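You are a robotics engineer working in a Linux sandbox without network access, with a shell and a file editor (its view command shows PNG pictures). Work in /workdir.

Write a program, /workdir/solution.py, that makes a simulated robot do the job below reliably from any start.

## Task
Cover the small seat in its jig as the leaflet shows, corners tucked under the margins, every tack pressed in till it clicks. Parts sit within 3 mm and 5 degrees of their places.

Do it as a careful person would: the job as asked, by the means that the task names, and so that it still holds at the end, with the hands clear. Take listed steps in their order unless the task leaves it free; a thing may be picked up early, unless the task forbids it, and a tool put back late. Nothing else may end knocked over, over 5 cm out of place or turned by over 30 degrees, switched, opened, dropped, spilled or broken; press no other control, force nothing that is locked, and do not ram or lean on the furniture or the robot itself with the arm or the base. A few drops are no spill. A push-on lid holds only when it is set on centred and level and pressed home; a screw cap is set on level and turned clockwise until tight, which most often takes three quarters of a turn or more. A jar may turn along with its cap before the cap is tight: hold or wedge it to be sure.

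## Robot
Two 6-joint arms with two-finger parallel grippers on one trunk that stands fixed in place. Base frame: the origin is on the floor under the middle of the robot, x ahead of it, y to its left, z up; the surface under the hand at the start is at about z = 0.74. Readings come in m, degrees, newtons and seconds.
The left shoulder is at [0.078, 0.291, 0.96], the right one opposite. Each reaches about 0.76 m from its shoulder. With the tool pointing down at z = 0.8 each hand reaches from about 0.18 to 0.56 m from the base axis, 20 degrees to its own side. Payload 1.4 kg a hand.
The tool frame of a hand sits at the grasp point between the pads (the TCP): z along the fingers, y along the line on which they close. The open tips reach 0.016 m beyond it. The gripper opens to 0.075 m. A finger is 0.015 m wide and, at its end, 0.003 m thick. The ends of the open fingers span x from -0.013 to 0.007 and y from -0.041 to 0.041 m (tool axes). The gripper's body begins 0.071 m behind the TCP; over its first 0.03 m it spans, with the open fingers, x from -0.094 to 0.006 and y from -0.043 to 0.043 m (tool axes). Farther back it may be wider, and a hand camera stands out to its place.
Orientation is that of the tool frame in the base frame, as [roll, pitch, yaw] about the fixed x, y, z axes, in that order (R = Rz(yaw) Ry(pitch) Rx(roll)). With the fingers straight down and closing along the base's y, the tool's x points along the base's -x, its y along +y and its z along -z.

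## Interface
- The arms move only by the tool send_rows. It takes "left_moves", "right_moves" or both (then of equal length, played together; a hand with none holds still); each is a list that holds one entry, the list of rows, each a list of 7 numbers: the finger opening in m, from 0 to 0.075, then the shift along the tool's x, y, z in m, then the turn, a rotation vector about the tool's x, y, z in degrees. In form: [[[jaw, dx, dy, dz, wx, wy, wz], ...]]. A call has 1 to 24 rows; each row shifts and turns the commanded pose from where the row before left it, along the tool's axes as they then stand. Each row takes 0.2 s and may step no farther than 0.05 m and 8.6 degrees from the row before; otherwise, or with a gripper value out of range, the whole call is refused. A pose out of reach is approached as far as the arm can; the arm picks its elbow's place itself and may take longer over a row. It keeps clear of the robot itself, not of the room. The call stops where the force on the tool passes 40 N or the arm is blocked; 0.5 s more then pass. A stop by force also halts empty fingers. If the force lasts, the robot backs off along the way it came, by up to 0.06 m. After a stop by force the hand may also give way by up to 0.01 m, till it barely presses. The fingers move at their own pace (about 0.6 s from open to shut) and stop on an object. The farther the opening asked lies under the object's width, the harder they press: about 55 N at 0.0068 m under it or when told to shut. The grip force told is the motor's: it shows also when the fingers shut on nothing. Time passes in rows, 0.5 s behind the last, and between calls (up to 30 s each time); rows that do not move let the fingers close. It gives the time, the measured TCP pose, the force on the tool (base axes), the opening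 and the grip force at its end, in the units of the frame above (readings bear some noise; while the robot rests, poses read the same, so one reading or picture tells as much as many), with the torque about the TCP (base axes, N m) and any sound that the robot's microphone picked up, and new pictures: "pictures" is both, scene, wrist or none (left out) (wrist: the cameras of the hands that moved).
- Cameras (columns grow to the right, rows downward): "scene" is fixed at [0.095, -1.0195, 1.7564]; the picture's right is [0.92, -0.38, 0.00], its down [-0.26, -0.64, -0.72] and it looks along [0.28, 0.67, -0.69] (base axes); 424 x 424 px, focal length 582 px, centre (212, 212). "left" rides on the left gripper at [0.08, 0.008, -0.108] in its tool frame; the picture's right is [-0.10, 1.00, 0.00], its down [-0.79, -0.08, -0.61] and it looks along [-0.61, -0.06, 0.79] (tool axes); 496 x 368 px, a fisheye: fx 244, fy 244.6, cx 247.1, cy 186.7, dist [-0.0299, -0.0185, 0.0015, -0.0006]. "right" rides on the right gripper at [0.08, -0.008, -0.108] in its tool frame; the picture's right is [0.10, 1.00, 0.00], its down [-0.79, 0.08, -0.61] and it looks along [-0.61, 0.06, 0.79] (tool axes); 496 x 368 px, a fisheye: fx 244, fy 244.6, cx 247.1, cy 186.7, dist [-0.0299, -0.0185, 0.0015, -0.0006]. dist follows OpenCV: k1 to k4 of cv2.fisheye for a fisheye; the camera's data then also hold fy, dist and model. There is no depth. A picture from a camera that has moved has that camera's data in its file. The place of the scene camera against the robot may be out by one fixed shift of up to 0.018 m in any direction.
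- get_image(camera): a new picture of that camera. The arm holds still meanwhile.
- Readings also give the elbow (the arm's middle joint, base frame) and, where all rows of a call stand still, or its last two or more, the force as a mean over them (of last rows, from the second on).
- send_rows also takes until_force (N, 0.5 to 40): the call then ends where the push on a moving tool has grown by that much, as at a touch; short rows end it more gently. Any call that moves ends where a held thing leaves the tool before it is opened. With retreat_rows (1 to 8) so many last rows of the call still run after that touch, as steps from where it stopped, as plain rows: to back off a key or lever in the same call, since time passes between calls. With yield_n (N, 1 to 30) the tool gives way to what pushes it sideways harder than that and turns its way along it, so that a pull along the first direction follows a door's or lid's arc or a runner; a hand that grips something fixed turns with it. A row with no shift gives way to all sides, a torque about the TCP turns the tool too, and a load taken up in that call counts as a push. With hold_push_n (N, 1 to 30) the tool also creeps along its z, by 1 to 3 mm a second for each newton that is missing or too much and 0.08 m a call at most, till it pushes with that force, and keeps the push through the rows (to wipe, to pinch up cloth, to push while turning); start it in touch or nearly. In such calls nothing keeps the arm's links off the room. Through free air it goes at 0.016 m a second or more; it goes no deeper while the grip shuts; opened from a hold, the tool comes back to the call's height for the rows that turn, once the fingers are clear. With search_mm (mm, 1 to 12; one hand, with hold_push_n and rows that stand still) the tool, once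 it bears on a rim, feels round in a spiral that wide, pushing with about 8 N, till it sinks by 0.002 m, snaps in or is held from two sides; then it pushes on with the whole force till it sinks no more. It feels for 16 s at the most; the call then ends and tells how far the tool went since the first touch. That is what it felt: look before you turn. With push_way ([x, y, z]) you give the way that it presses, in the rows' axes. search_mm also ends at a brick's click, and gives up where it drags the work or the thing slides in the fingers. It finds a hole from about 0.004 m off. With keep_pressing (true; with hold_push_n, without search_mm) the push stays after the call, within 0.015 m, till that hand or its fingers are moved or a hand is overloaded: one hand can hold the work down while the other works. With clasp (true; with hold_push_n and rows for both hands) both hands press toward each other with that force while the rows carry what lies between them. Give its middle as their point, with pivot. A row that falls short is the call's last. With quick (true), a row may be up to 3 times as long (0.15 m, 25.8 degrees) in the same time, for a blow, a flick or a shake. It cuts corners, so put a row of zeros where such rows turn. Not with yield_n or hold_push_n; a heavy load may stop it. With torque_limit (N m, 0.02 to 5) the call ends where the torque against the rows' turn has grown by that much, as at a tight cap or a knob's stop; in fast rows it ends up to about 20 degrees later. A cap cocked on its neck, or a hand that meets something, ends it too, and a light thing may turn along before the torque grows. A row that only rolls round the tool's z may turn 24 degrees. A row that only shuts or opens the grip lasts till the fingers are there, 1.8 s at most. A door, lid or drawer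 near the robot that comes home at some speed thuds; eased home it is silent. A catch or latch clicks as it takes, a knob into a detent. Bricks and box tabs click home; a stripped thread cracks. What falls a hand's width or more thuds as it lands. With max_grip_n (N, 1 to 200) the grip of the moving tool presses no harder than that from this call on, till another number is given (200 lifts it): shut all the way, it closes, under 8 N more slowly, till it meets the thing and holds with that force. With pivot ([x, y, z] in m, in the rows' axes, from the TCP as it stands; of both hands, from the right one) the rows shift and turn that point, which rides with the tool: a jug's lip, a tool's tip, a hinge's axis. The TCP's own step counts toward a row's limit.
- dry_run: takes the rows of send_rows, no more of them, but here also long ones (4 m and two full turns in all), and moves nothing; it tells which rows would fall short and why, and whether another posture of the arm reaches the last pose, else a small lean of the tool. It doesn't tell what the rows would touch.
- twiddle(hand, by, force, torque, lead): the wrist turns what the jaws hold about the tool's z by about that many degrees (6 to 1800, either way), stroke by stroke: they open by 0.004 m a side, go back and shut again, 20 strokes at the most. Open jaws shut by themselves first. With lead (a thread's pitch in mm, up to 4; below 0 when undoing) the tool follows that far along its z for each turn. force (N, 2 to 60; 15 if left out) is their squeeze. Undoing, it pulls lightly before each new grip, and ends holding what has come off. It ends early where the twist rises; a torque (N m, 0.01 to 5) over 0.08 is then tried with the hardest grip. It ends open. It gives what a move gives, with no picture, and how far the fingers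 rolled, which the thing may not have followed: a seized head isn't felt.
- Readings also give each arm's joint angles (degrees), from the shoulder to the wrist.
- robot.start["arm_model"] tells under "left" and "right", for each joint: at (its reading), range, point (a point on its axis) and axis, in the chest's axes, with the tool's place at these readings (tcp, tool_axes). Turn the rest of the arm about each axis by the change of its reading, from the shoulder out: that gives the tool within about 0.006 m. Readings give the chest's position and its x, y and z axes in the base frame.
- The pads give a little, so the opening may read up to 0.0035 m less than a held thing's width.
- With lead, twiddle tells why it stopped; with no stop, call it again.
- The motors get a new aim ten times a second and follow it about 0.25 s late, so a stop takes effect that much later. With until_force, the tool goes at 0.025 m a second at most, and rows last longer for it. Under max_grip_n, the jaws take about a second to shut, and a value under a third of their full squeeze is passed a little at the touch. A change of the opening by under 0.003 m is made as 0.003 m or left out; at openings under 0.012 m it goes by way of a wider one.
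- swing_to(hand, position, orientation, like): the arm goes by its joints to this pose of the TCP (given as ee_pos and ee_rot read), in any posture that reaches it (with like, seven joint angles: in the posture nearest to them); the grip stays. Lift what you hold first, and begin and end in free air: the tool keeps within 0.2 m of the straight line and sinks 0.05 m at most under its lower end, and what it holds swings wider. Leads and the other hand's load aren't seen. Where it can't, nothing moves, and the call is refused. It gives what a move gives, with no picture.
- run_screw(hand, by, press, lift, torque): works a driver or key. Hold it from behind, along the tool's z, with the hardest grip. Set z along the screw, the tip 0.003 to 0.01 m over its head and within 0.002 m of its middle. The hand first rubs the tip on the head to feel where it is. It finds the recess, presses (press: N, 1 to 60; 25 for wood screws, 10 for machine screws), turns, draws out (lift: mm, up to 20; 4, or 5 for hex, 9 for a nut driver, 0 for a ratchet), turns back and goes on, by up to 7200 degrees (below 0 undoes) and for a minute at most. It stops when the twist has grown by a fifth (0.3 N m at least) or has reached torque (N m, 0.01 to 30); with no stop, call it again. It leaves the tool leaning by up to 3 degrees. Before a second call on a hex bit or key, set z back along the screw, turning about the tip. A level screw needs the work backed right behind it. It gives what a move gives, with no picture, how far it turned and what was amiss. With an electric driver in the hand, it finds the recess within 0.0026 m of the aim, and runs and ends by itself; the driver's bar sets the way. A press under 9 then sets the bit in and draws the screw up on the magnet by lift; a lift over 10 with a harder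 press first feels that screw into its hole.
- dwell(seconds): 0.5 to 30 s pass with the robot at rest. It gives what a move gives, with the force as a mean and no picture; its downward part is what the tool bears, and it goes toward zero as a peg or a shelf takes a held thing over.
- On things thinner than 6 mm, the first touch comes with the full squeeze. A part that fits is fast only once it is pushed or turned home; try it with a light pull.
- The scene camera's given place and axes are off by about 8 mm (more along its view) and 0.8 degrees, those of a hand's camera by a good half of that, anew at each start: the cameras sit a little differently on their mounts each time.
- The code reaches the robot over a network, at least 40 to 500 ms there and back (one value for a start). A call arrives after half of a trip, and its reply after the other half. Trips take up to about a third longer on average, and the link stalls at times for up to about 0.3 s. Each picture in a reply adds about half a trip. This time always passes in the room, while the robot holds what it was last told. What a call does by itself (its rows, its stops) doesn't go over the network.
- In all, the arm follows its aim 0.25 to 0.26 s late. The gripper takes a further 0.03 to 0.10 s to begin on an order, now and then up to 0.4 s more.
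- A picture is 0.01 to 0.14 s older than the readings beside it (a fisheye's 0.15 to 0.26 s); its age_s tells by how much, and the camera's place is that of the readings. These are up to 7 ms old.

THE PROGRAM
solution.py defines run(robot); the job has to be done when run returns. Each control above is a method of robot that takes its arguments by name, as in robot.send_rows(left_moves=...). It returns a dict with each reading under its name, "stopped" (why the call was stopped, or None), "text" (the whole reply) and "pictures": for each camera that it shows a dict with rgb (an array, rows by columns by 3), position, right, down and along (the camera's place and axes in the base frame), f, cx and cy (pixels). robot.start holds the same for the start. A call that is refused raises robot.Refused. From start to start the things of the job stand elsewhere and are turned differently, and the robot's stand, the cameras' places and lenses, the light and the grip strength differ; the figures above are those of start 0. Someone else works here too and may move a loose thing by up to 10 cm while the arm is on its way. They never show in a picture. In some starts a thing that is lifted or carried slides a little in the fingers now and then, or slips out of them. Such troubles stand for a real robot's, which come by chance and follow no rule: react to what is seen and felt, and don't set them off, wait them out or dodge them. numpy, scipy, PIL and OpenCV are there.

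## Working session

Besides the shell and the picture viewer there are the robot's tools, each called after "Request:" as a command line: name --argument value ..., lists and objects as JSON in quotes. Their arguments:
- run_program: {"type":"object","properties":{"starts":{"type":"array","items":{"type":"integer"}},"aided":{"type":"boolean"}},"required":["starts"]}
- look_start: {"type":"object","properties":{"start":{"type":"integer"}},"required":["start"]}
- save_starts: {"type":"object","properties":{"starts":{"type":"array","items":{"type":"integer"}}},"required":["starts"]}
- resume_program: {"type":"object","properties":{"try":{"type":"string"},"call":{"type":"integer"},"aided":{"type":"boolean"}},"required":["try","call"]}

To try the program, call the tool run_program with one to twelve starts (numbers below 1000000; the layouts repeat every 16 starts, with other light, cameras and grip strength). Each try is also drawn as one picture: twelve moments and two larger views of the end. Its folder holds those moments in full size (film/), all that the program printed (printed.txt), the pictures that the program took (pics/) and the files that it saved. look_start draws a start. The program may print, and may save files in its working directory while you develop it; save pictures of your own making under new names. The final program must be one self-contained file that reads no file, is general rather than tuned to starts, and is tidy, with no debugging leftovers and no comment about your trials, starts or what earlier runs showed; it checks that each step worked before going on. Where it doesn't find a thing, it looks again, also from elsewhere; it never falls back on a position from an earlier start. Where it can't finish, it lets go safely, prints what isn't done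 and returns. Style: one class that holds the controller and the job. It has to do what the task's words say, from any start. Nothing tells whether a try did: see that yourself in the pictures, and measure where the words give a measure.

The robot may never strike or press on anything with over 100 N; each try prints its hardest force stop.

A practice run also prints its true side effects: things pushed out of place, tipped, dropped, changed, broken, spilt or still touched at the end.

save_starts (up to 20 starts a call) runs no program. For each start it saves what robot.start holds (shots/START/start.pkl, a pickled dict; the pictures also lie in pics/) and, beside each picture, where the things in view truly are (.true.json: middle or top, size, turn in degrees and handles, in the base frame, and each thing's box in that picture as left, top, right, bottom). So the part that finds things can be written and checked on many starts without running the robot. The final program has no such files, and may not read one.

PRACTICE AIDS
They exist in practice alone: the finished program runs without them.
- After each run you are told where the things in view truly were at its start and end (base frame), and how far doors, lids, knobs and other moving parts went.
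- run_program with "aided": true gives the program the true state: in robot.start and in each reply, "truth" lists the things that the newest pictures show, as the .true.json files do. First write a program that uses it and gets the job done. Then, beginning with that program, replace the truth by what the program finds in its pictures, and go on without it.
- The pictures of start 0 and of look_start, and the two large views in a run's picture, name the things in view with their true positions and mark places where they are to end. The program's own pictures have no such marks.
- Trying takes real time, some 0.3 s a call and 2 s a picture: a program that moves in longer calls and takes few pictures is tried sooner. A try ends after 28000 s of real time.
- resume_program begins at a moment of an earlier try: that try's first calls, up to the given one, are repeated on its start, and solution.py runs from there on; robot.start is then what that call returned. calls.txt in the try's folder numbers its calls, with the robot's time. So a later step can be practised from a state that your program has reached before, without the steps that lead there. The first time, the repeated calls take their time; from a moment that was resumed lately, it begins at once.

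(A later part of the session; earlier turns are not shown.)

```bash
cd /workdir && sed -n 830,1240p core.py
```

```text
        """Work out, pixel by pixel, what looks like a tack's head and what like its pin."""
        if hasattr(view, 'head'):
            return
        rgb = cv2.GaussianBlur(view.rgb, (0, 0), 0.7)
        rows, columns = np.mgrid[:rgb.shape[0]:4, :rgb.shape[1]:4]
        places = on_level(view, np.stack([columns, rows], -1) + 1.5, TABLE).clip(-2, 2)
        places = cv2.resize(places, rgb.shape[1::-1])
        view.inside = np.minimum(places[..., 0] - TABLE_EDGE, places[..., 1] - TABLE_END).astype(np.float32)
        distances = np.linalg.norm(places - view.pos, axis=-1) * (1 - 0.016 / (view.pos[2] - TABLE))
        view.grain = distances / view.lens.focal[0]
        red, green, blue = (rgb + 3).transpose(2, 0, 1)
        plain = ramp(np.log(red / np.maximum(green, blue)), -0.15, -0.03)
        wood = ramp(np.log(red / blue), 0.36, 0.5) * ramp(red, 35, 55)
        # A strip of table between a head and the table's edge is a streak like a pin in blue, but not in red.
        at_edge = (view.inside > -0.003) & (view.inside < 0.008)
        pale = np.minimum(ramp(streaks(blue), 0.1, 0.42), ramp(streaks(red), 0.05, 0.3) + ~at_edge)
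        view.head = plain * (1 - wood) * ramp(green, 125, 100)
        view.pin = pale * (1 - wood)
        view.brown = np.log(red / green)

    def patch(self, view, point):
        """The surroundings of a point as the camera faces them, weighted for tack_match.

        The floor may be as brown as a head, so what shows beyond the table's edge counts half. The mat's edge may hide
        part of a head that lies beside it.
        """
        self.tint(view)
        ray = unit(point - view.pos)
        across = unit(np.cross(ray, view.rot[:, 1]))
        patch = Bag(eye=view.pos, ray=ray, distance=np.linalg.norm(point - view.pos),
                    plane=np.array([across, np.cross(ray, across)]))
        grid = np.mgrid[-0.024:0.0241:0.001, -0.024:0.0241:0.001].reshape(2, -1).T
        patch.grid = grid[np.linalg.norm(grid, axis=1) < 0.024]
        pixels = project(view, point + patch.grid @ patch.plane)
        head, pin, free, on_table = (sample(layer.astype(np.float32), pixels)
                                     for layer in (view.head, view.pin, view.free, view.inside > 0.002))
        hidden = (point[2] < 0) & over_mat(on_level(view, pixels, 0.), 0.001) & ~over_mat(on_level(view, pixels, TABLE))
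        patch.head = free * np.clip(2 * head - 1, 1.5 * hidden - 1, 0.5 + 0.5 * on_table) / 180
        patch.pin = free * (2 * pin + 0.9 * head - 0.7) / 120
        patch.seen = free[np.linalg.norm(patch.grid, axis=1) < 0.01].mean()
        return patch

    def see_tacks(self, view):
        """The tacks in a picture. Heads may run together with other dark things, so the blobs' cores are tried too."""
        self.tint(view)
        blobs = ((view.head > 0.5) & (view.inside > 0.002) & (view.free > 0)).astype(np.uint8)
        blobs = cv2.morphologyEx(blobs, cv2.MORPH_OPEN, cv2.getStructuringElement(cv2.MORPH_ELLIPSE, (4, 4)))
        depth, from_pin = (cv2.distanceTransform(mask.astype(np.uint8), cv2.DIST_L2, 3) * view.grain
                           for mask in (blobs * (view.brown > 0.03), view.pin < 0.4))
        tacks = []
        for mask, area, score in ((blobs, 3e-5, 0.6), (depth > 0.0025, 4e-6, 0.9),
                                  ((depth > 0.001) & (from_pin < 0.009), 8e-6, 0.9)):
            _, _, boxes, middles = cv2.connectedComponentsWithStats(mask.astype(np.uint8))
            for box, middle in zip(boxes[1:], middles[1:]):
                size = view.grain[int(middle[1]), int(middle[0])]
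                known = any(np.linalg.norm(project(view, tack.head) - middle) * size < 0.012 for tack in tacks)
                if not known and size < 0.0014 and area < box[4] * size ** 2 < 5e-4 and max(box[2:4]) * size < 0.035:
                    tack = self.fit_tack(view, middle - 0.5 * (mask is blobs))
                    if (tack.score > score and self.is_brown(view, tack.head)
                            and all(np.linalg.norm(tack.head - other.head) > 0.012 for other in tacks)):
                        tacks.append(tack)
        return tacks

    @staticmethod
    def is_brown(view, head):
        """Whether a tack's head would have its colour; linen in the shade is as dark, but grey."""
        pixels = project(view, head + np.vstack([radius * CIRCLE for radius in (0.002, 0.004, 0.006)]) @ view.rot.T[:2])
        browns = sample(view.brown, pixels)[sample(view.inside, pixels) > 0]
        return len(browns) > 5 and np.percentile(browns, 70) > 0.055

    def ground_under(self, point):
        """The height of what a tack would rest on at a place."""
        boxes = np.array(FIXTURES)
        over = (boxes[:, 0:4:2] < point[:2]).all(1) & (boxes[:, 1:4:2] > point[:2]).all(1)
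        return boxes[over, 5].max(initial=TABLE)

    def fit_tack(self, view, pixel, like=None):
        """The tack at a pixel that best explains a picture: lying, standing in a rack or, less likely, upside down."""
        found = []
        grounds = (RIM,) if self.ground_under(on_level(view, pixel, RIM)) == RIM else (0., TABLE, RACK_HOLES[0, 2])
        for ground in grounds if like is None else (like.ground,):
            start = on_level(view, pixel, ground + 0.006)
            if like is None and ground not in [self.ground_under(start + np.r_[0.007 * way, 0]) for way in CIRCLE[::4]]:
                continue
            patch = self.patch(view, start)
            if patch.seen < (0.9 if ground == RIM and like is None else 0.3):
                continue

            def place(poses):
                rise = np.radians(poses[:, 3])
                height = ground + HEAD_RADIUS * np.abs(np.cos(rise)) + HEAD_HALF * np.abs(np.sin(rise))
                heads = start + np.c_[poses[:, :2], 0 * rise] + np.outer((height - start[2]) / patch.ray[2], patch.ray)
                return heads, tack_axis(poses[:, 2], poses[:, 3])

            shifts = (0, 0.0035, -0.0035)
            kinds = [list(product(shifts, shifts, range(0, 360, 20), [0])), [(0, 0, 0, 90)]]
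            if like is not None:
                kinds = [[(0, 0, bearing(like.axis), np.degrees(np.arcsin(like.axis[2])).round())]]
            elif np.linalg.norm(RACK_HOLES[:, :2] - start[:2], axis=1).min() < 0.006 and ground == RACK_HOLES[0, 2]:
                kinds = [[(0, 0, 0, -90)]]
            for poses in kinds:
                poses = np.array(poses, float)
                pose = poses[tack_match(patch, *place(poses)).argmax()]
                steps = np.diag([0.002, 0.002, 10, 10])[:2 if abs(pose[3]) > 80 else 3]
                for _ in range(16):
                    poses = pose + np.vstack([0 * pose, steps, -steps])
                    if len(steps) > 2 and like is None:
                        poses[:, 3] = self.pin_rise(*place(poses), ground)
                    scores = tack_match(patch, *place(poses))
                    pose, steps = poses[scores.argmax()], steps * (0.5 if scores.argmax() == 0 else 1)
                    if steps[0, 0] < 0.0001:
                        break
                head, axis = (values[0] for values in place(pose[None]))
                tack = Bag(head=head, axis=axis, ground=ground, score=scores.max() + 0.1 * (pose[3] < -80), tries=0)
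                if axis[2] > -0.9 and like is None:
                    tack.score -= 100 * self.misfit(tack)
                found.append(tack)
        return max(found, key=lambda tack: tack.score - 0.1 * (tack.axis[2] > 0.9), default=Bag(score=0.))

    def pin_rise(self, heads, axes, ground):
        """By how many degrees the pins of lying tacks have to slope up to clear the mat's edge."""
        level = unit(axes * [1, 1, 0])
        along = np.arange(0.006, PIN_END, 0.001)
        points = heads[:, None] + along[:, None] * level[:, None]
        slopes = over_mat(points) * np.arctan2(PIN_RADIUS - ground - HEAD_RADIUS, along)
        return np.degrees(slopes.max(1)).clip(0, 40) * (ground < 0)

    def misfit(self, tack):
        """How far a tack's head would be sunk into something, or would hang in the air."""
        across = unit(np.cross(tack.axis, [0.001, 0, 1]))
        rim = tack.head + HEAD_RADIUS * CIRCLE @ np.array([across, np.cross(tack.axis, across)])
        rim = np.vstack([rim + side * HEAD_HALF * tack.axis for side in (1, -1)])
        gap = box_gaps(rim, np.array(FIXTURES)).min()
        return max(abs(gap) - 0.0015, 0)

    # ---------------------------------------------------------------- keeping clear

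    def shelf(self):
        """The box of the robot's own front."""
        front, _, top = self.heading.T @ (SHELF - self.origin)
        return -1, front, -1, 1, top - 0.055, top

    def obstacles(self):
        heads = [bounds([hole + (TACK_TOP - HEAD_RADIUS) * UP], HEAD_RADIUS)
                 for hole, state in zip(PLY_HOLES, self.holes) if state != 'empty']
        return np.array(sum(self.boxes.values(), []) + heads + [self.shelf()])

    def clearance(self, pos, rot, jaw, ground=None, prey=None):
        """The least gap between the hand at a pose and anything else.

        A ground that the hand is meant to graze counts less, and so does the tack that it is after, which gives way.
        """
        balls, boxes = HAND if jaw is None else hand_balls(jaw), self.obstacles()
        points = pos + balls[:, :3] @ rot.T
        if ground is not None:
            boxes[np.abs(boxes[:, 5] - ground) < 0.0025, 5] -= 0.003
        gaps = box_gaps(points, boxes).min(1)
        for tack in self.tacks:
            if pos[2] < 0.1 and np.linalg.norm(tack.head - pos) < 0.2:
                near = tack_gaps(points, tack)
                gaps = np.minimum(gaps, np.maximum(near + 0.001, near / 4) if tack is prey else near)
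        return (gaps - balls[:, 3]).min()

    def reaches(self, arm, pos, rot, rise=0.025):
        """Whether the arm gets to a pose and to one above it with some joint travel to spare."""
        for lift in {0, rise}:
            goal = self.posture(arm, pos + lift * UP, rot) if self.stretch(arm, pos + lift * UP, rot) < 0.52 else None
            if goal is None or min((goal.q - arm.low).min(), (arm.high - goal.q).min()) < 0.03:
                return False
        return True

    def stretch(self, arm, pos, rot):
        """How far the wrist would be from the shoulder at a pose."""
        wrist = self.origin + self.heading @ (pos - rot @ [0.044, 0, 0.1665]) - arm.points[0]
        out, fingers = unit(wrist * [1, 1, 0]), self.heading @ rot[:, 2]
        return np.linalg.norm(wrist - 0.074 * unit(out * (fingers @ out) + UP * fingers[2]) - 0.02 * out - 0.041 * UP)

    def above(self, arm, pos, rot, rise):
        """A place over a pose, drawn back as far as the arm needs, or None."""
        places = (pos + [-back, 0, rise] for back in (0, 0.004, 0.01, 0.02, 0.03, 0.045))
        return next((place for place in places if self.reaches(arm, place, rot, 0)), None)

    def nearest_arms(self, point):
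        place = self.origin + self.heading @ point
        return sorted(self.arms.values(), key=lambda arm: np.linalg.norm(place - arm.points[0]))

    def radial(self, arm, point):
        """The bearing of a point from the arm's foot."""
        return bearing(point - self.foot(arm))

    def vantage(self, arm, point, distance, side):
        """A free pose from which the hand's camera looks down on a point, or None."""
        for pitch, farther in ((-5, 0), (-5, 0.03), (10, 0.02), (10, 0.06), (25, 0.06), (25, 0.1), (35, 0.13)):
            for turned in (0, 30, -30, 60, -60, 90, -90):
                rot = attitude(self.radial(arm, point) + side + turned, pitch)
                pos = point - rot @ (arm.camera_pos + (distance + farther) * np.array([-0.33, 0, 0.944]))
                if self.clearance(pos, rot, 0.06) > 0.012 and self.reaches(arm, pos, rot, 0):
                    return pos, rot
        return None

    # ---------------------------------------------------------------- moving

    def send(self, arm, rows, rest=0, **options):
        """Play rows and then so many still ones, 24 to a call."""
        rows = rows + [[float(arm.jaw)] + [0.] * 6] * rest
        for i in range(0, len(rows), 24):
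            try:
                self.take(self.robot.send_rows(**{arm.side + '_moves': [rows[i:i + 24]]}, **options))
            except self.robot.Refused as refusal:
                arm.aim = arm.now.pos, arm.now.rot
                raise Trouble(f'a move was refused ({refusal})') from refusal
            if self.reply['stopped']:
                arm.aim = arm.now.pos, arm.now.rot
                break
        return self.reply

    def rows_to(self, arm, pos, rot, step):
        """Rows that take the arm's aim straight to a pose as the readings give it."""
        here, axes = arm.aim
        twist = rotvec(axes.T @ rot)
        count = int(max(np.linalg.norm(pos - here) / step, np.degrees(np.linalg.norm(twist)) / 8.4)) + 1
        rows = []
        for _ in range(count):
            rows.append([float(v) for v in (arm.jaw, *(axes.T @ (pos - here) / count), *np.degrees(twist / count))])
            axes = axes @ turn(twist / count)
        arm.aim = pos, rot
        return rows

    def move(self, arm, *poses, step=0.03, **options):
        """Go through poses of the jig's frame in straight lines."""
        goals = [self.goal(arm, pos, rot) for pos, rot in poses]
        return self.send(arm, [row for goal in goals for row in self.rows_to(arm, goal.pos, goal.rot, step)], **options)

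    def nudge(self, arm, shift, spin=(0, 0, 0), step=0.01, **options):
        """Shift and turn the aim by so much in the jig's frame."""
        pos, rot = arm.aim
        return self.send(arm, self.rows_to(arm, pos + self.heading @ shift, turn(self.heading @ spin) @ rot, step),
                         **options)

    def lag(self, arm):
        """How far the tool is from its aim, in the jig's axes."""
        return self.heading.T @ (arm.now.pos - arm.aim[0])

    def resync(self, arm):
        """In free air the tool follows its aim; where it is far off (over 1), the robot has cut the aim short."""
        off = max(np.linalg.norm(self.lag(arm)) / 0.012, np.linalg.norm(rotvec(arm.aim[1].T @ arm.now.rot)) / 0.05)
        if off > 1:
            arm.aim = arm.now.pos, arm.now.rot
        return off

    def ease(self, arm, shift, spin, rows=2, swirl=0., **options):
        """Shift and turn the aim with a dying quiver, which keeps the joints from sticking, circling by swirl."""
        pos, rot = arm.aim
        quivering = []
        for k in range(1, rows + 8):
            share, size = min(k / rows, 1), min((rows + 7 - k) / 8, 1)
            circle = swirl * np.array([np.cos(k * 1.3), np.sin(k * 1.3), 0]) * ramp(k, rows, 0.5 * rows)
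            quivering += self.rows_to(arm, pos + share * shift + circle,
                                      turn(share * spin) @ rot @ turn((-1) ** k * size * QUIVER), 0.045)
        return self.send(arm, quivering, **options)

    def steer(self, arm, pos, rot, gain=1., **options):
        """Ease the aim on by as much as the tool is off a pose, which makes up for a load's sag."""
        goal = self.goal(arm, pos, rot)
        return self.ease(arm, gain * (goal.pos - arm.now.pos), gain * rotvec(goal.rot @ arm.now.rot.T), **options)

    def close_in(self, arm, pos, rot, within=0.0008, rows=2, give=0.013):
        """Steer till the tool is at a pose, or is held up by more than it may give; the height matters least."""
        for attempt in range(4):
            blocked = self.reply['stopped'] or self.lag(arm)[2] > give
            if blocked or np.linalg.norm((pos - self.tool(arm)[0]) * [1, 1, 0.3]) < within:
                break
            self.steer(arm, pos, rot, gain=0.7 if attempt else 1, rows=2 if attempt else rows)

    def settle(self, arm, pos, rot, within=0.0007, rows=2):
        """Go to a near pose in free air and take out what the soft joints leave over."""
        goal = self.goal(arm, pos, rot)
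        self.ease(arm, goal.pos - arm.aim[0], rotvec(goal.rot @ arm.aim[1].T), rows)
        self.close_in(arm, pos, rot, within)
        if np.linalg.norm((pos - self.tool(arm)[0]) * [1, 1, 0.5]) > 0.004:
            raise Trouble(f'the {arm.side} hand doesn\'t get to its place')
        self.resync(arm)

    def raised(self, arm, pos, rot, level):
        """Joint angles for a pose lifted to a level, drawn in if it is out of reach there.

        A tack is carried well inside the table's edge, so that it stays on the table should it fall.
        """
        inward = unit((self.foot(arm) - pos) * [1, 1, 0])
        place = np.maximum(pos, [-1 if arm.held is None else TABLE_EDGE + 0.09, -1, level])
        for back in (0, 0.02, 0.05, -0.03, -0.06):
            goal = self.posture(arm, place + back * inward, rot)
            if goal is not None:
                return goal.q
        return None

    def route(self, arm, pos, rot, goal):
        """Joint angles from here to a goal, by way of the lowest level at which the hand stays clear."""
        here, axes = self.tool(arm)
        offset = self.heading @ here + self.origin - arm.now.pos, self.heading @ pos + self.origin - goal.pos
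        twist = (rotvec(self.heading @ axes @ arm.now.rot.T), rotvec(self.heading @ rot @ goal.rot.T))
        best = (-np.inf, None)
        for level in (-1, 0.06, 0.09, 0.125, 0.16, 0.21):
            stops = [arm.now.q, goal.q]
            if level > 0:
                if level < min(here[2], pos[2]):
                    continue
                stops[1:1] = [self.raised(arm, p, r, level) for p, r in ((here, axes), (pos, rot)) if p[2] < level]
                if any(q is None for q in stops):
                    continue
            legs = [np.linspace(a, b, int(np.abs((b - a) * [2, 2, 1.5, 1, 1, 1]).max() / 0.13) + 2)[1:]
                    for a, b in zip(stops, stops[1:])]
            way = np.vstack([arm.now.q] + legs)
            gaps, places = [], []
            for share, q in zip(np.linspace(0, 1, len(way)), way):
                p, r = forward(arm, q)[:2]
                p = self.heading.T @ (p + (1 - share) * offset[0] + share * offset[1] - self.origin)
                r = self.heading.T @ turn((1 - share) * twist[0] + share * twist[1]) @ r
                gaps.append(self.clearance(p, r, arm.jaw if arm.held is None else arm.width))
                places.append(p)
            gone = np.r_[0, np.cumsum(np.linalg.norm(np.diff(places, axis=0), axis=1))]
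            wanted = np.minimum(0.7 * gaps[0] + 0.2 * gone, 0.7 * gaps[-1] + 0.2 * (gone[-1] - gone))
            spare = (gaps - np.minimum(wanted, 0.025 + 0.01 * (arm.held is not None)))[1:-1].min(initial=1)
            if spare > best[0] and min(gaps[1:]) > min(0, gaps[0]):
                best = (spare, legs)
                if spare > -0.001:
                    break
        if best[1] is None:
            raise Trouble(f'the {arm.side} hand has no clear way')
        return best[1]

    def travel(self, arm, pos, rot, jaw=None):
        """Go to a pose in free air, by the joints and over whatever is in the way."""
        self.resync(arm)
        goal = self.goal(arm, pos, rot)
        arm.jaw = arm.jaw if jaw is None else jaw
        rows = [[float(arm.jaw)] + [0.] * 6] * (3 if arm.held is None and arm.jaw < arm.width - 0.005 else 0)
        for leg in self.route(arm, pos, rot, goal):
            for q in leg:
                rows += self.rows_to(arm, *forward(arm, q)[:2], 0.048)
            rows.append([float(arm.jaw)] + [0.] * 6)
        self.send(arm, rows, rest=1)
        if self.reply['stopped']:
            raise Trouble(str(self.reply['stopped']).split(';')[0])
        if self.resync(arm) > 2:
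            raise Trouble(f'the {arm.side} arm fell short of its place')

    def grip(self, arm, jaw, force=None, **options):
        arm.jaw = jaw
        if force is not None:
            options['max_grip_n'] = force
        self.send(arm, [], rest=1 if force is None else 4, **options)
        return arm.width

    def picture(self, arm):
        """A picture from the hand's camera, taken once the arm is at rest."""
        for _ in range(3):
            before = arm.now.q
            self.send(arm, [], rest=1, pictures='wrist')
            if np.abs(arm.now.q - before).max() < np.radians(0.25):
                break
        return self.make_view(arm, self.reply['pictures'][arm.side])

    # ---------------------------------------------------------------- finding the jig

    def park(self, arm):
        side = 1 if arm.side == 'left' else -1
        place = self.heading.T @ ([0.27, side * 0.53, 1.0] - self.origin)
        self.travel(arm, place, self.heading.T @ attitude(side * 45, 15))

    def use(self, arm):
        """One arm works at a time; the other waits at its side."""
        if self.active is not None and self.active is not arm:
            self.park(self.active)
        self.active = arm

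    def visit(self, arm, pose, jaw):
        """Take an empty hand to a pose, if there is one; tells whether it got there."""
        if pose is None:
            return False
        self.use(arm)
        try:
            self.travel(arm, *pose, jaw=jaw)
        except Trouble:
            return False
        return True

    def find_rack(self, arm):
        """Look for the arm's own rack; returns the picture, the marks of its holes and its middle in the base frame."""
        side, holes = (1, RACK_HOLES[:5]) if arm.side == 'left' else (-1, RACK_HOLES[5:])
        for x, y, z in ((0.38, 0.3, 0.97), (0.38, 0.2, 0.97), (0.38, 0.42, 0.97), (0.3, 0.3, 0.95), (0.44, 0.3, 0.94)):
            self.attempt(self.travel, arm, np.array([x, side * y, z]) - self.origin, attitude(), 0.075)
            view = self.picture(arm)
            pixels = wood_holes(view.rgb)
            seen = on_level(view, pixels, holes[0, 2])
            for inner in (holes, holes[[0, 1, 2, 4]], holes[[0, 1, 3, 4]], holes[[0, 2, 3, 4]]):
                _, pairs, _, _ = match_pattern(inner[:, :2], seen[:, :2], np.arange(-30, 31, 2), 0.35, 0.006)
                if len(pairs) == len(inner):
                    middle = np.mean([seen[k] - inner[i] + holes[2] for i, k in pairs], 0)
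                    return view, [(None, inner[i], pixels[k], 0.15) for i, k in pairs], middle + self.origin
        raise Trouble(f'the {arm.side} rack of the jig is nowhere to be seen')

    def find_jig(self):
        """Set the jig's frame by its two racks."""
        left, right = self.arms.values()
        first, second = (left, right) if left.now.pos[1] > -right.now.pos[1] else (right, left)
        self.park(second)
        found = {}
        for arm in (first, second):
            found[arm.side] = self.find_rack(arm)
            self.park(arm)
```

```bash
cd /workdir && sed -n 1240,1650p core.py
```

```text
            self.park(arm)
        self.heading = about_z(bearing(found['left'][2] - found['right'][2]) - 90)
        self.origin = (found['left'][2] + found['right'][2]) / 2 - self.heading @ RACK_HOLES.mean(0)
        self.boxes = {'fixtures': FIXTURES}
        for view, marks, _ in found.values():
            self.learn(view, marks)
        for flap in self.corners + self.margins:
            self.set_flap(flap, -35, 2)
        for slab in (self.foam, self.ply):
            self.boxes[slab.name] = [bounds(slab.home + SLAB_CORNERS, 0)]

    def survey(self, shift=0.):
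        """Show each hand's camera the jig from many sides, which tells the arm's errors."""
        for slab, side, arm in ((self.ply, -1, self.arms['right']), (self.foam, 1, self.arms['left'])):
            for x, y, z, yaw, pitch in SURVEY:
                if self.visit(arm, (np.array([x, side * (y + shift), z]), attitude(side * yaw, pitch)), 0.075):
                    view = self.picture(arm)
                    if slab.part is None:
                        self.spot_slab(view, slab, slab.home)
                    self.learn(view, self.find_marks(view))
        feet = [self.foot(arm) + self.fit[arm.params][BASE] for arm in self.arms.values()]
        self.heading = about_z(90 - bearing(feet[0] - feet[1]))
        self.origin = np.mean([arm.points[0] for arm in self.arms.values()], 0) - self.heading @ np.mean(feet, 0)
        for _ in range(4):
            self.refit(self.sightings)

    def calibrate(self):
        """Find the jig and survey it; again from other places if the errors found are more than an arm can have."""
        for shift in (0., 0.025, -0.025):
            self.find_jig()
            self.survey(shift)
            if all(np.abs((self.fit[arm.params] - ARM_PRIOR) / ARM_SPREAD).max() < 5 for arm in self.arms.values()):
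                return
            print('the pictures of the jig don\'t agree; looking again')
            self.park(self.active)
            self.forget()
        raise Trouble('the jig can\'t be measured')

    # ---------------------------------------------------------------- the foam and the ply

    def spot_slab(self, view, slab, around):
        """Seek a slab's two finger holes in a picture and give the slab a fresh pose by them."""
        pairs = []
        for z in {slab.home[2], slab.seated, slab.seated + 0.025, slab.seated + 0.05}:
            places, scores = ring_map(view, np.r_[around[:2], z], np.eye(3)[:2], FINGER_HOLE_RADIUS, 0.15, slab.name)
            first = places[scores.argmax()]
            scores = scores * (np.abs(np.linalg.norm(places - first, axis=1) - 0.058) < 0.007)
            rough = np.array([first, places[scores.argmax()]])
            pairs += [(scores.max(), hole_pair(view, rough, lean)) for lean in LEANS if scores.max() > 0.5]
        if not pairs:
            return False
        plainness, best = max(pairs, key=lambda pair: pair[0] + pair[1].score)
        for step in (0, 4, 4, 2, 2, 1, 1):
            best = max([best] + [hole_pair(view, best.ends, best.lean + step * way) for way in CIRCLE[::4]],
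                       key=lambda pair: pair.score)
        if plainness + best.score < 1.1:
            return False
        middle, rot = best.ends.mean(0), about_z(bearing((best.ends[0] - best.ends[1]) @ best.tilt) % 180 - 90)
        on_battens = on_level(view, project(view, middle), slab.home[2])
        if np.linalg.norm(on_battens - slab.home) < 0.03 and abs(middle[2] - slab.home[2]) < 0.04:
            self.set_slab(slab, on_battens, rot, [0.015, 0.015, 0.0003, 0.002, 0.002, 0.06])
        else:
            self.set_slab(slab, middle, best.tilt @ rot, [0.02, 0.02, 0.02, 0.03, 0.03, 0.06])
        return True

    def find_slab(self, slab, around):
        """Look for a slab where it should be, and then all along its way to the seat."""
        slab.part = None
        for place in [around, around + [-0.07, 0, 0]] + [slab.home * [0, share, 1] for share in (0, 0.5, 1, 1.3, -0.4)]:
            for arm in self.nearest_arms(place):
                if self.visit(arm, self.slab_vantage(arm, place), 0.075):
                    view = self.picture(arm)
                    found = self.spot_slab(view, slab, place)
                    self.learn(view, self.find_marks(view))
                    if found and not self.is_sunk(slab):
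                        return
                    slab.part = None
                    break
        raise Trouble(f'the {slab.name} is nowhere to be seen')

    def is_sunk(self, slab):
        """Whether a slab would lie in what is in the seat already; then the holes seen aren't its own."""
        pose = self.fit[slab.part]
        return np.linalg.norm(pose[:2]) < 0.02 and pose[2] < self.floor + slab.thickness / 2

    def look_at(self, place):
        """Look down on a place from well above, with the working arm if it can; None if neither gets there."""
        for arm in [self.active] + self.nearest_arms(place):
            if self.visit(arm, self.slab_vantage(arm, place), 0.075):
                return self.look(arm)
        return None

    def slab_vantage(self, arm, place):
        for pitch, distance in ((5, 0.2), (15, 0.2), (25, 0.22), (35, 0.24)):
            rot = attitude(self.radial(arm, place), pitch)
            pos = place - rot @ (arm.camera_pos + distance * np.array([-0.3, 0, 0.954]))
            if (self.clearance(pos, rot, 0.075) > 0.02 and self.stretch(arm, pos, rot) < 0.5
                    and self.reaches(arm, pos, rot, 0)):
                return pos, rot
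        return None

    def slab_pose(self, arm, slab, held, place, least=0., steepest=20):
        """The tool's pose that has a held slab's lowest edge at a place's height, as level as the reach allows."""
        for tilt in np.radians(np.arange(0, steepest + 1, 2)):
            axes = turn([0, -tilt, 0])
            rot = axes @ held.rot.T
            pos = place + max(slab.half[0] * np.sin(tilt), least) * UP + slab.thickness * axes[:, 2] - rot @ held.pos
            if self.stretch(arm, pos, rot) < 0.508:
                return pos, rot
        return None, None

    def plan_carry(self, slab, place, drop, pitches=SLAB_PITCHES):
        """The arm, the slab's pose in its tool's axes and how far the slab is to drop at a place; or None."""
        middle, axes = self.fit[slab.part][:3], turn(self.fit[slab.part][3:])
        ways = [(abs(pitch - 25) / 6 + abs(roll) / 5 + tilt / 3 + more / 0.008 + (arm is not self.active) / 2,
                 arm.side, pitch, roll, tilt, drop + more)
                for arm in self.arms.values() for pitch in pitches
                for roll in range(-6, 7, 3) for tilt in (0, 4, 8, 10) for more in (0, 0.008)]
        for _, side, pitch, roll, tilt, fall in sorted(ways):
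            arm, (offset, rot) = self.arms[side], slab_hold(pitch, roll, slab.depth)
            held = Bag(pos=-rot.T @ offset, rot=rot.T)
            poses = [(middle + axes @ offset, axes @ rot), self.slab_pose(arm, slab, held, place, fall, tilt),
                     self.slab_pose(arm, slab, held, np.r_[place[:2], CARRY], 0, tilt + 8)]
            if all(pos is not None and self.reaches(arm, pos, rot, 0) and self.clearance(pos, rot, None) > 0.002
                   for pos, rot in poses):
                return arm, held, fall
        return None

    def take_slab(self, arm, slab, held):
        """Put the fingertips into a slab's two holes and pinch the web between them."""
        def grasp(rise):
            rot = turn(self.fit[slab.part][3:]) @ held.rot.T
            return self.above(arm, self.fit[slab.part][:3] - rot @ held.pos, rot, rise), rot

        self.travel(arm, *grasp(0.055), jaw=0.075)
        if sum(mark[0] == slab.part for mark in self.look(arm).marks) < 2:
            raise Trouble(f'the {slab.name} isn\'t where it was')
        arm.jaw = 0.054
        self.settle(arm, *grasp(slab.depth + 0.007), within=0.001, rows=4)
        self.steer(arm, *grasp(0), rows=4)
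        if self.tool(arm)[0][2] > grasp(0)[0][2] + 0.005:
            raise Trouble(f'the fingers don\'t go into the {slab.name}\'s holes')
        if not 0.018 < self.grip(arm, 0, slab.squeeze) < 0.05:
            raise Trouble(f'the fingers don\'t get hold of the {slab.name}')

    def check_hold(self, arm, name, least):
        if arm.width < least or self.reply['stopped']:
            raise Trouble(f'the {name} has left the fingers')

    def see_held_slab(self, arm, slab, held):
        """Measure how a slab hangs in the fingers."""
        self.check_hold(arm, slab.name, 0.015)
        view = self.picture(arm)
        pos, rot = view.tool_pos, view.tool_rot
        fit = outline_fit(view, slab, pos + rot @ held.pos, rot @ held.rot)
        self.note(arm, 'held', fit)
        if fit is not None:
            shift, spin = rot.T @ (fit[0] - pos) - held.pos, rotvec(rot.T @ fit[1] @ held.rot.T)
            trust = 1 if np.linalg.norm(shift) > 0.003 else 0.6
            held.pos, held.rot = held.pos + trust * shift, turn(trust * spin) @ held.rot

    def lift_slab(self, arm, slab, held):
        """Raise a slab over the flaps, out from under a margin if it lies close to the seat, and level it."""
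        _, y, top = self.fit[slab.part][:3]
        aside = np.clip(0.286 - abs(y), 0, 0.025) * np.sign(y) * (abs(y) > 0.2 and top < RIM)
        slab.part = None
        self.boxes.pop(slab.name)
        pos, rot = self.tool(arm)
        steps = ((0, 0.012), (aside, 0.022), (aside, max(CARRY + slab.thickness - top, 0.022)))
        places = [self.above(arm, pos + [0, shift, 0], rot, rise) for shift, rise in steps]
        if any(place is None for place in places):
            places = [self.above(arm, pos, rot, rise) for _, rise in steps]
        self.move(arm, *((place, rot) for place in places), step=0.015)
        self.see_held_slab(arm, slab, held)
        self.resync(arm)
        pos, rot = self.tool(arm)
        corners = pos + (held.pos + (SLAB_CORNERS - slab.thickness * UP) @ held.rot.T) @ rot.T
        if corners[:, 2].min() < CARRY - 0.014:
            level = self.slab_pose(arm, slab, held, np.r_[corners.mean(0)[:2] - [0.01, 0], CARRY])
            if level[0] is not None and self.reaches(arm, *level, 0):
                self.steer(arm, *level, rows=4)
                self.see_held_slab(arm, slab, held)

    def carry_slab(self, slab, place, drop):
        """Take a slab by its finger holes and let it down at a place, or first where the other arm can get at it.

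        Fingers that lean much hold it less surely, so they are the last resort.
        """
        for pitches, (place, drop) in product((SLAB_PITCHES, (37, 41, 46)), ((place, drop), (slab.halfway, 0.002))):
            plan = self.plan_carry(slab, place, drop, pitches)
            if plan is not None:
                break
        else:
            raise Trouble(f'neither arm can carry the {slab.name} from where it lies')
        arm, held, drop = plan
        self.use(arm)
        self.note(arm, 'plan', arm.side, np.degrees(np.arcsin(held.rot[2, :2])), drop, place)
        self.take_slab(arm, slab, held)
        start = self.tool(arm)
        self.lift_slab(arm, slab, held)

        def over(height, least=0.):
            return self.slab_pose(arm, slab, held, np.r_[place[:2], height], least)

        across = over(CARRY - self.lag(arm)[2] - 0.004)
        if across[0] is None:
            self.move(arm, (start[0] + 0.005 * UP, start[1]), step=0.015)
            raise Trouble(f'the {slab.name} hangs askew')
        self.move(arm, across, step=0.025)
        self.see_held_slab(arm, slab, held)
        self.steer(arm, *over(CARRY - 0.012))
        self.see_held_slab(arm, slab, held)
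        self.close_in(arm, *over(RIM + 0.008), rows=6, give=0.006)
        self.check_hold(arm, slab.name, 0.015)
        self.note(arm, 'entry', over(RIM + 0.008)[0])
        self.steer(arm, *over(place[2] - 0.001, drop), rows=12, swirl=0.0008)
        if not drop and not self.reply['stopped']:
            self.ease(arm, self.goal(arm, *over(place[2] - 0.001)).pos - arm.aim[0], np.zeros(3), rows=16, swirl=0.002)
        self.note(arm, 'down')

    def let_go(self, arm, jaw, rise=0.04):
        """Open the fingers and draw the hand up."""
        self.grip(arm, jaw)
        self.draw_up(arm, rise)

    def draw_up(self, arm, rise):
        pos, rot = self.tool(arm)
        if np.linalg.norm(self.lag(arm)) > 0.008:
            self.send(arm, self.rows_to(arm, arm.now.pos, arm.now.rot, 0.012))
        if pos[2] < 0.12:
            place = self.above(arm, pos, rot, rise)
            self.nudge(arm, rise * UP if place is None else place - pos, step=0.012)

    def seat_slab(self, slab):
        """Bring a slab into the seat. If it keeps lying high, it is taken out and the linen is spread again."""
        around, lowerings = slab.home, 0
        for _ in range(14):
            if slab.part is None:
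                self.find_slab(slab, around)
            pose = self.fit[slab.part]
            self.note(self.active, 'found', pose)
            low = pose[2] < slab.seated + 0.004
            if low and np.linalg.norm(pose[:2]) < 0.0028 and np.abs(pose[3:]).max() < 0.04:
                self.boxes.pop(slab.name)
                self.floor = slab.seated
                return
            around = pose[:3].copy()
            try:
                if lowerings < 2 or low and abs(pose[1]) < 0.05:
                    self.carry_slab(slab, self.floor * UP, slab.drop)
                    lowerings += abs(self.tool(self.active)[0][1]) < 0.05
                elif abs(pose[1]) < 0.24:
                    self.carry_slab(slab, slab.halfway, 0.002)
                else:
                    lowerings = 0
                    for flap in self.margins + self.corners:
                        self.attempt(self.spread, flap)
                    continue
            except Trouble as trouble:
                print(f'{trouble}; looking again')
            if slab.part is None:
                around = np.r_[self.tool(self.active)[0][:2], slab.seated]
                for flap in self.corners + self.margins:
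                    self.set_flap(flap, -47, 9)
            slab.part = None
            self.let_go(self.active, 0.053)
            self.loosen()
        raise Trouble(f'the {slab.name} doesn\'t sit in the middle of the seat')

    # ---------------------------------------------------------------- the corners and the margins

    def plan_sweep(self, flap, sense):
        """The arm, the tool's axes and the way for shut fingers that sweep a flap in and lay it flat (sense 1), or out.

        Fingers that overhang the flap or point at its hinge tend to jam it.
        """
        ways, push = [], sense * flap.inward
        for arm in self.arms.values():
            radial = self.radial(arm, flap.pivot)
            for turned, pitch, roll in product(range(-120, 121, 15), SWEEP_PITCHES, (0, 15, -15)):
                rot = attitude(radial + turned, pitch, roll)
                points = SHUT_FINGERS @ rot.T
                height, ahead = points[:, 2] - points[:, 2].min(), points @ push
                edge, higher = (np.where(height < limit, ahead, -1).argmax() for limit in (0.009, 0.025))
                overhang = np.degrees(np.arctan((ahead[higher] - ahead[edge]) / 0.016))
                cost = (max(overhang, 8) / 12 + 5 * max(rot[:, 2] @ flap.inward + 0.25 * (sense < 0), 0)
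                        + abs(turned) / 90 + abs(roll) / 30 + abs(pitch - 12) / 60 + (arm is not self.active) / 2)
                ways.append((cost, arm, rot, points[edge], points[height.argmin()], overhang))
        for _, arm, rot, edge, tip, overhang in sorted(ways, key=lambda way: way[0]):
            reach = 0.0315 - 0.002 * (overhang > 30) - 0.001 * min(flap.tries, 2) - 0.003 * (sense < 0)
            angles = np.linspace(-70 if overhang < 25 else -60, 15, 6) if sense > 0 else np.linspace(100, -35, 9)
            sweep = [(0.047, angles[0] + 20 * (sense < 0))] + [(reach, angle) for angle in angles]
            for along in (0,) if not len(flap.eyelets) else (0.03, -0.03, flap.half - 0.017, 0.017 - flap.half):
                hinge = flap.pivot + along * flap.axis
                way = [hinge + radius * turn(np.radians(angle) * flap.axis) @ UP - edge for radius, angle in sweep]
                if sense > 0:
                    way += [hinge + 0.016 * flap.inward + 0.013 * UP - tip, hinge + 0.022 * flap.inward - tip]
                way = [np.maximum(pos, [-1, -1, self.floor + 0.001 - tip[2]]) for pos in way]
                way.insert(0, way[0] + (0.03 if sense > 0 else 0.06) * UP)
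                if (all(self.stretch(arm, pos, rot) < 0.506 for pos in way)
                        and all(self.clearance(pos + 0.002 * UP, rot, 0., RIM) > 0.0028 for pos in way if sense > 0)
                        and all(self.clearance(pos, rot, None) > 0.002 for pos in way)
                        and all(self.reaches(arm, way[k], rot, 0) for k in (0, 1, -1))):
                    return arm, rot, way
        raise Trouble(f'neither hand can get at the {flap.name}')

    def sweep(self, flap, sense):
        box = self.boxes.pop(flap.name, [])
        arm, rot, way = self.plan_sweep(flap, sense)
        self.use(arm)
        self.note(arm, 'fold', flap.name, arm.side, np.round(way[1], 3), np.round(rot[:, 2], 2), np.round(rot[:, 0], 2))
        self.boxes[flap.name] = box
        self.travel(arm, way[0], rot, jaw=0.)
        self.settle(arm, way[1], rot, within=0.002, rows=4)
        self.move(arm, *((pos, rot) for pos in way[2:]), step=0.006)
        return arm

    def spread(self, flap):
        """Turn a flap back out, in case a slab has brushed it in."""
        self.set_flap(flap, 0, 45)
        flap.part = None
        self.draw_up(self.sweep(flap, -1), 0.03)
        self.set_flap(flap, -47, 9)

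    def fold(self, flap):
        """Sweep a flap in from outside and press it down on the ply."""
        arm = self.sweep(flap, 1)
        self.nudge(arm, -0.004 * UP, rest=1)
        self.nudge(arm, 0.03 * UP)

    def lies_flat(self, view, flap):
        """Whether a flap's linen covers the ply; a margin that is folded only once has to show its eyelets there."""
        if len(flap.eyelets) and sum(mark[0] == flap.part for mark in view.marks) >= 2:
            return True
        pixels = project(view, [flap.pivot + inward * flap.inward + along * flap.half * flap.axis
                                for inward in (0.018, 0.022, 0.026) for along in (-0.3, -0.15, 0.15, 0.3)])
        shares = looks_like('linen', view, sample(view.rgb, pixels)) * sample(view.free, pixels)
        self.note(self.active, 'corner', flap.name, shares.mean())
        return shares.mean() > 0.7 and (flap.tries > 1 or not len(flap.eyelets))

    def fold_flaps(self, flaps):
        for _ in range(4):
            for flap in flaps:
                try:
                    self.fold(flap)
                except Trouble as trouble:
                    print(f'{trouble}; trying again')
                    self.let_go(self.active, 0.)
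                self.set_flap(flap, 91.3, 1.5)
                self.boxes.pop(flap.name)
                flap.tries += 1
            self.loosen()
            for place in [np.array([0.01, 0, RIM])] + [flap.pivot + 0.02 * flap.inward for flap in flaps]:
                view = self.look_at(place) if flaps else None
                flaps = [flap for flap in flaps if view is None or not self.lies_flat(view, flap)]
            if not flaps:
                return
            for flap in flaps:
                self.set_flap(flap, 0, 45)
                flap.part = None
        raise Trouble(f'the {flaps[0].name} doesn\'t stay down')

    # ---------------------------------------------------------------- tacks

    def grasps(self, tack):
        """Ways to take a tack, each with its merit: across the head, by the pin or end to end."""
        if abs(tack.axis[2]) > 0.85:
            yaws = range(-165, 181, 15)
            ways = list(product(['head'], yaws, [0], [(0.028, 0, 0), (0.022, 0, 0), (0.028, -0.004, 0)]))
            ways += product(['pin'] if tack.axis[2] > 0 else [], yaws, [0.0135], [(0.018, 0, 0)])
        else:
            yaws = bearing(tack.axis) + np.array([0, 180])
            jaws = [(0.028, 0, 0)] + [(0.022, 0, aside) for aside in (0, 0.002, -0.002, 0.0035, -0.0035, 0.005, -0.005)]
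            ways = list(product(['head'], yaws, (0, 0.003, -0.003), jaws))
            ways += product(['pin'], yaws, (0.012, 0.015, 0.018), [(0.014, 0, 0), (0.009, 0, 0)])
            ways += product(['ends'], yaws + 90, [0.007], [(0.032, ahead, 0) for ahead in (0, 0.003, -0.003)])
        for kind, yaw, along, (jaw, ahead, aside) in ways:
            drawback, middle = {'head': (0, 0), 'pin': (0.9, 0.012), 'ends': (1.5, 0.007)}[kind]
            point = tack.head + along * tack.axis + about_z(yaw) @ [ahead, aside, 0]
            depth = min(0.0045 if kind == 'pin' else 0.006, point[2] - tack.ground - 0.0012)
            for pitch in PITCHES:
                rot = attitude(yaw, pitch)
                pos = point - rot @ [-0.002 + 0.005 * np.sin(np.radians(pitch)), 0, 0.013]
                pos[2] = point[2] - depth + finger_extent(rot, -UP)
                gap = self.clearance(pos, rot, jaw, tack.ground, tack)
                if gap > -0.001 - 0.0004 * min(tack.tries, 3):
                    merit = (1000 * min(gap, 0.0035) - drawback - abs(pitch - 5) / 60
                             - 150 * (abs(along - middle) + abs(ahead)) - 50 * abs(aside) + 20 * jaw)
                    yield Bag(kind=kind, pos=pos, rot=rot, jaw=jaw, yaw=yaw, pitch=pitch, merit=merit)

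    def steep_grasp(self, arm, tack):
        """A grasp from which the hand can go on to hold the tack pin down over the seat, or None."""
        if tack.axis[2] < -0.9:
            grasps = [grasp for grasp in self.grasps(tack) if grasp.pitch > 45]
            grasps.sort(key=lambda grasp: abs(wrap(grasp.yaw - self.radial(arm, tack.head))) / 60 - grasp.merit)
            return next((grasp for grasp in grasps if self.reaches(arm, grasp.pos, grasp.rot)), None)
        if abs(tack.axis[2]) > 0.1 or tack.ground > 0:
            return None
        rot = attitude(bearing(-tack.axis), -STEEP)
        pos = tack.head + tack.axis * (0.0055 - finger_extent(rot, tack.axis))
        pos[2] = tack.ground + 0.0015 + finger_extent(rot, -UP)
        if self.clearance(pos, rot, 0.027, tack.ground) > 0.002 and self.reaches(arm, pos, rot):
            return Bag(kind='head', pos=pos, rot=rot, jaw=0.027)
        return None

    def lay_bys(self, arm, start):
        """Free places on the mat, the handiest first, where a tack would lie right for an arm's steep grasp.

        With no arm named, the tack may lie any way.
        """
        spots = [np.array([x, y, HEAD_RADIUS]) for x in (-0.16, -0.18, -0.09) for y in np.arange(-0.42, 0.43, 0.03)]
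```

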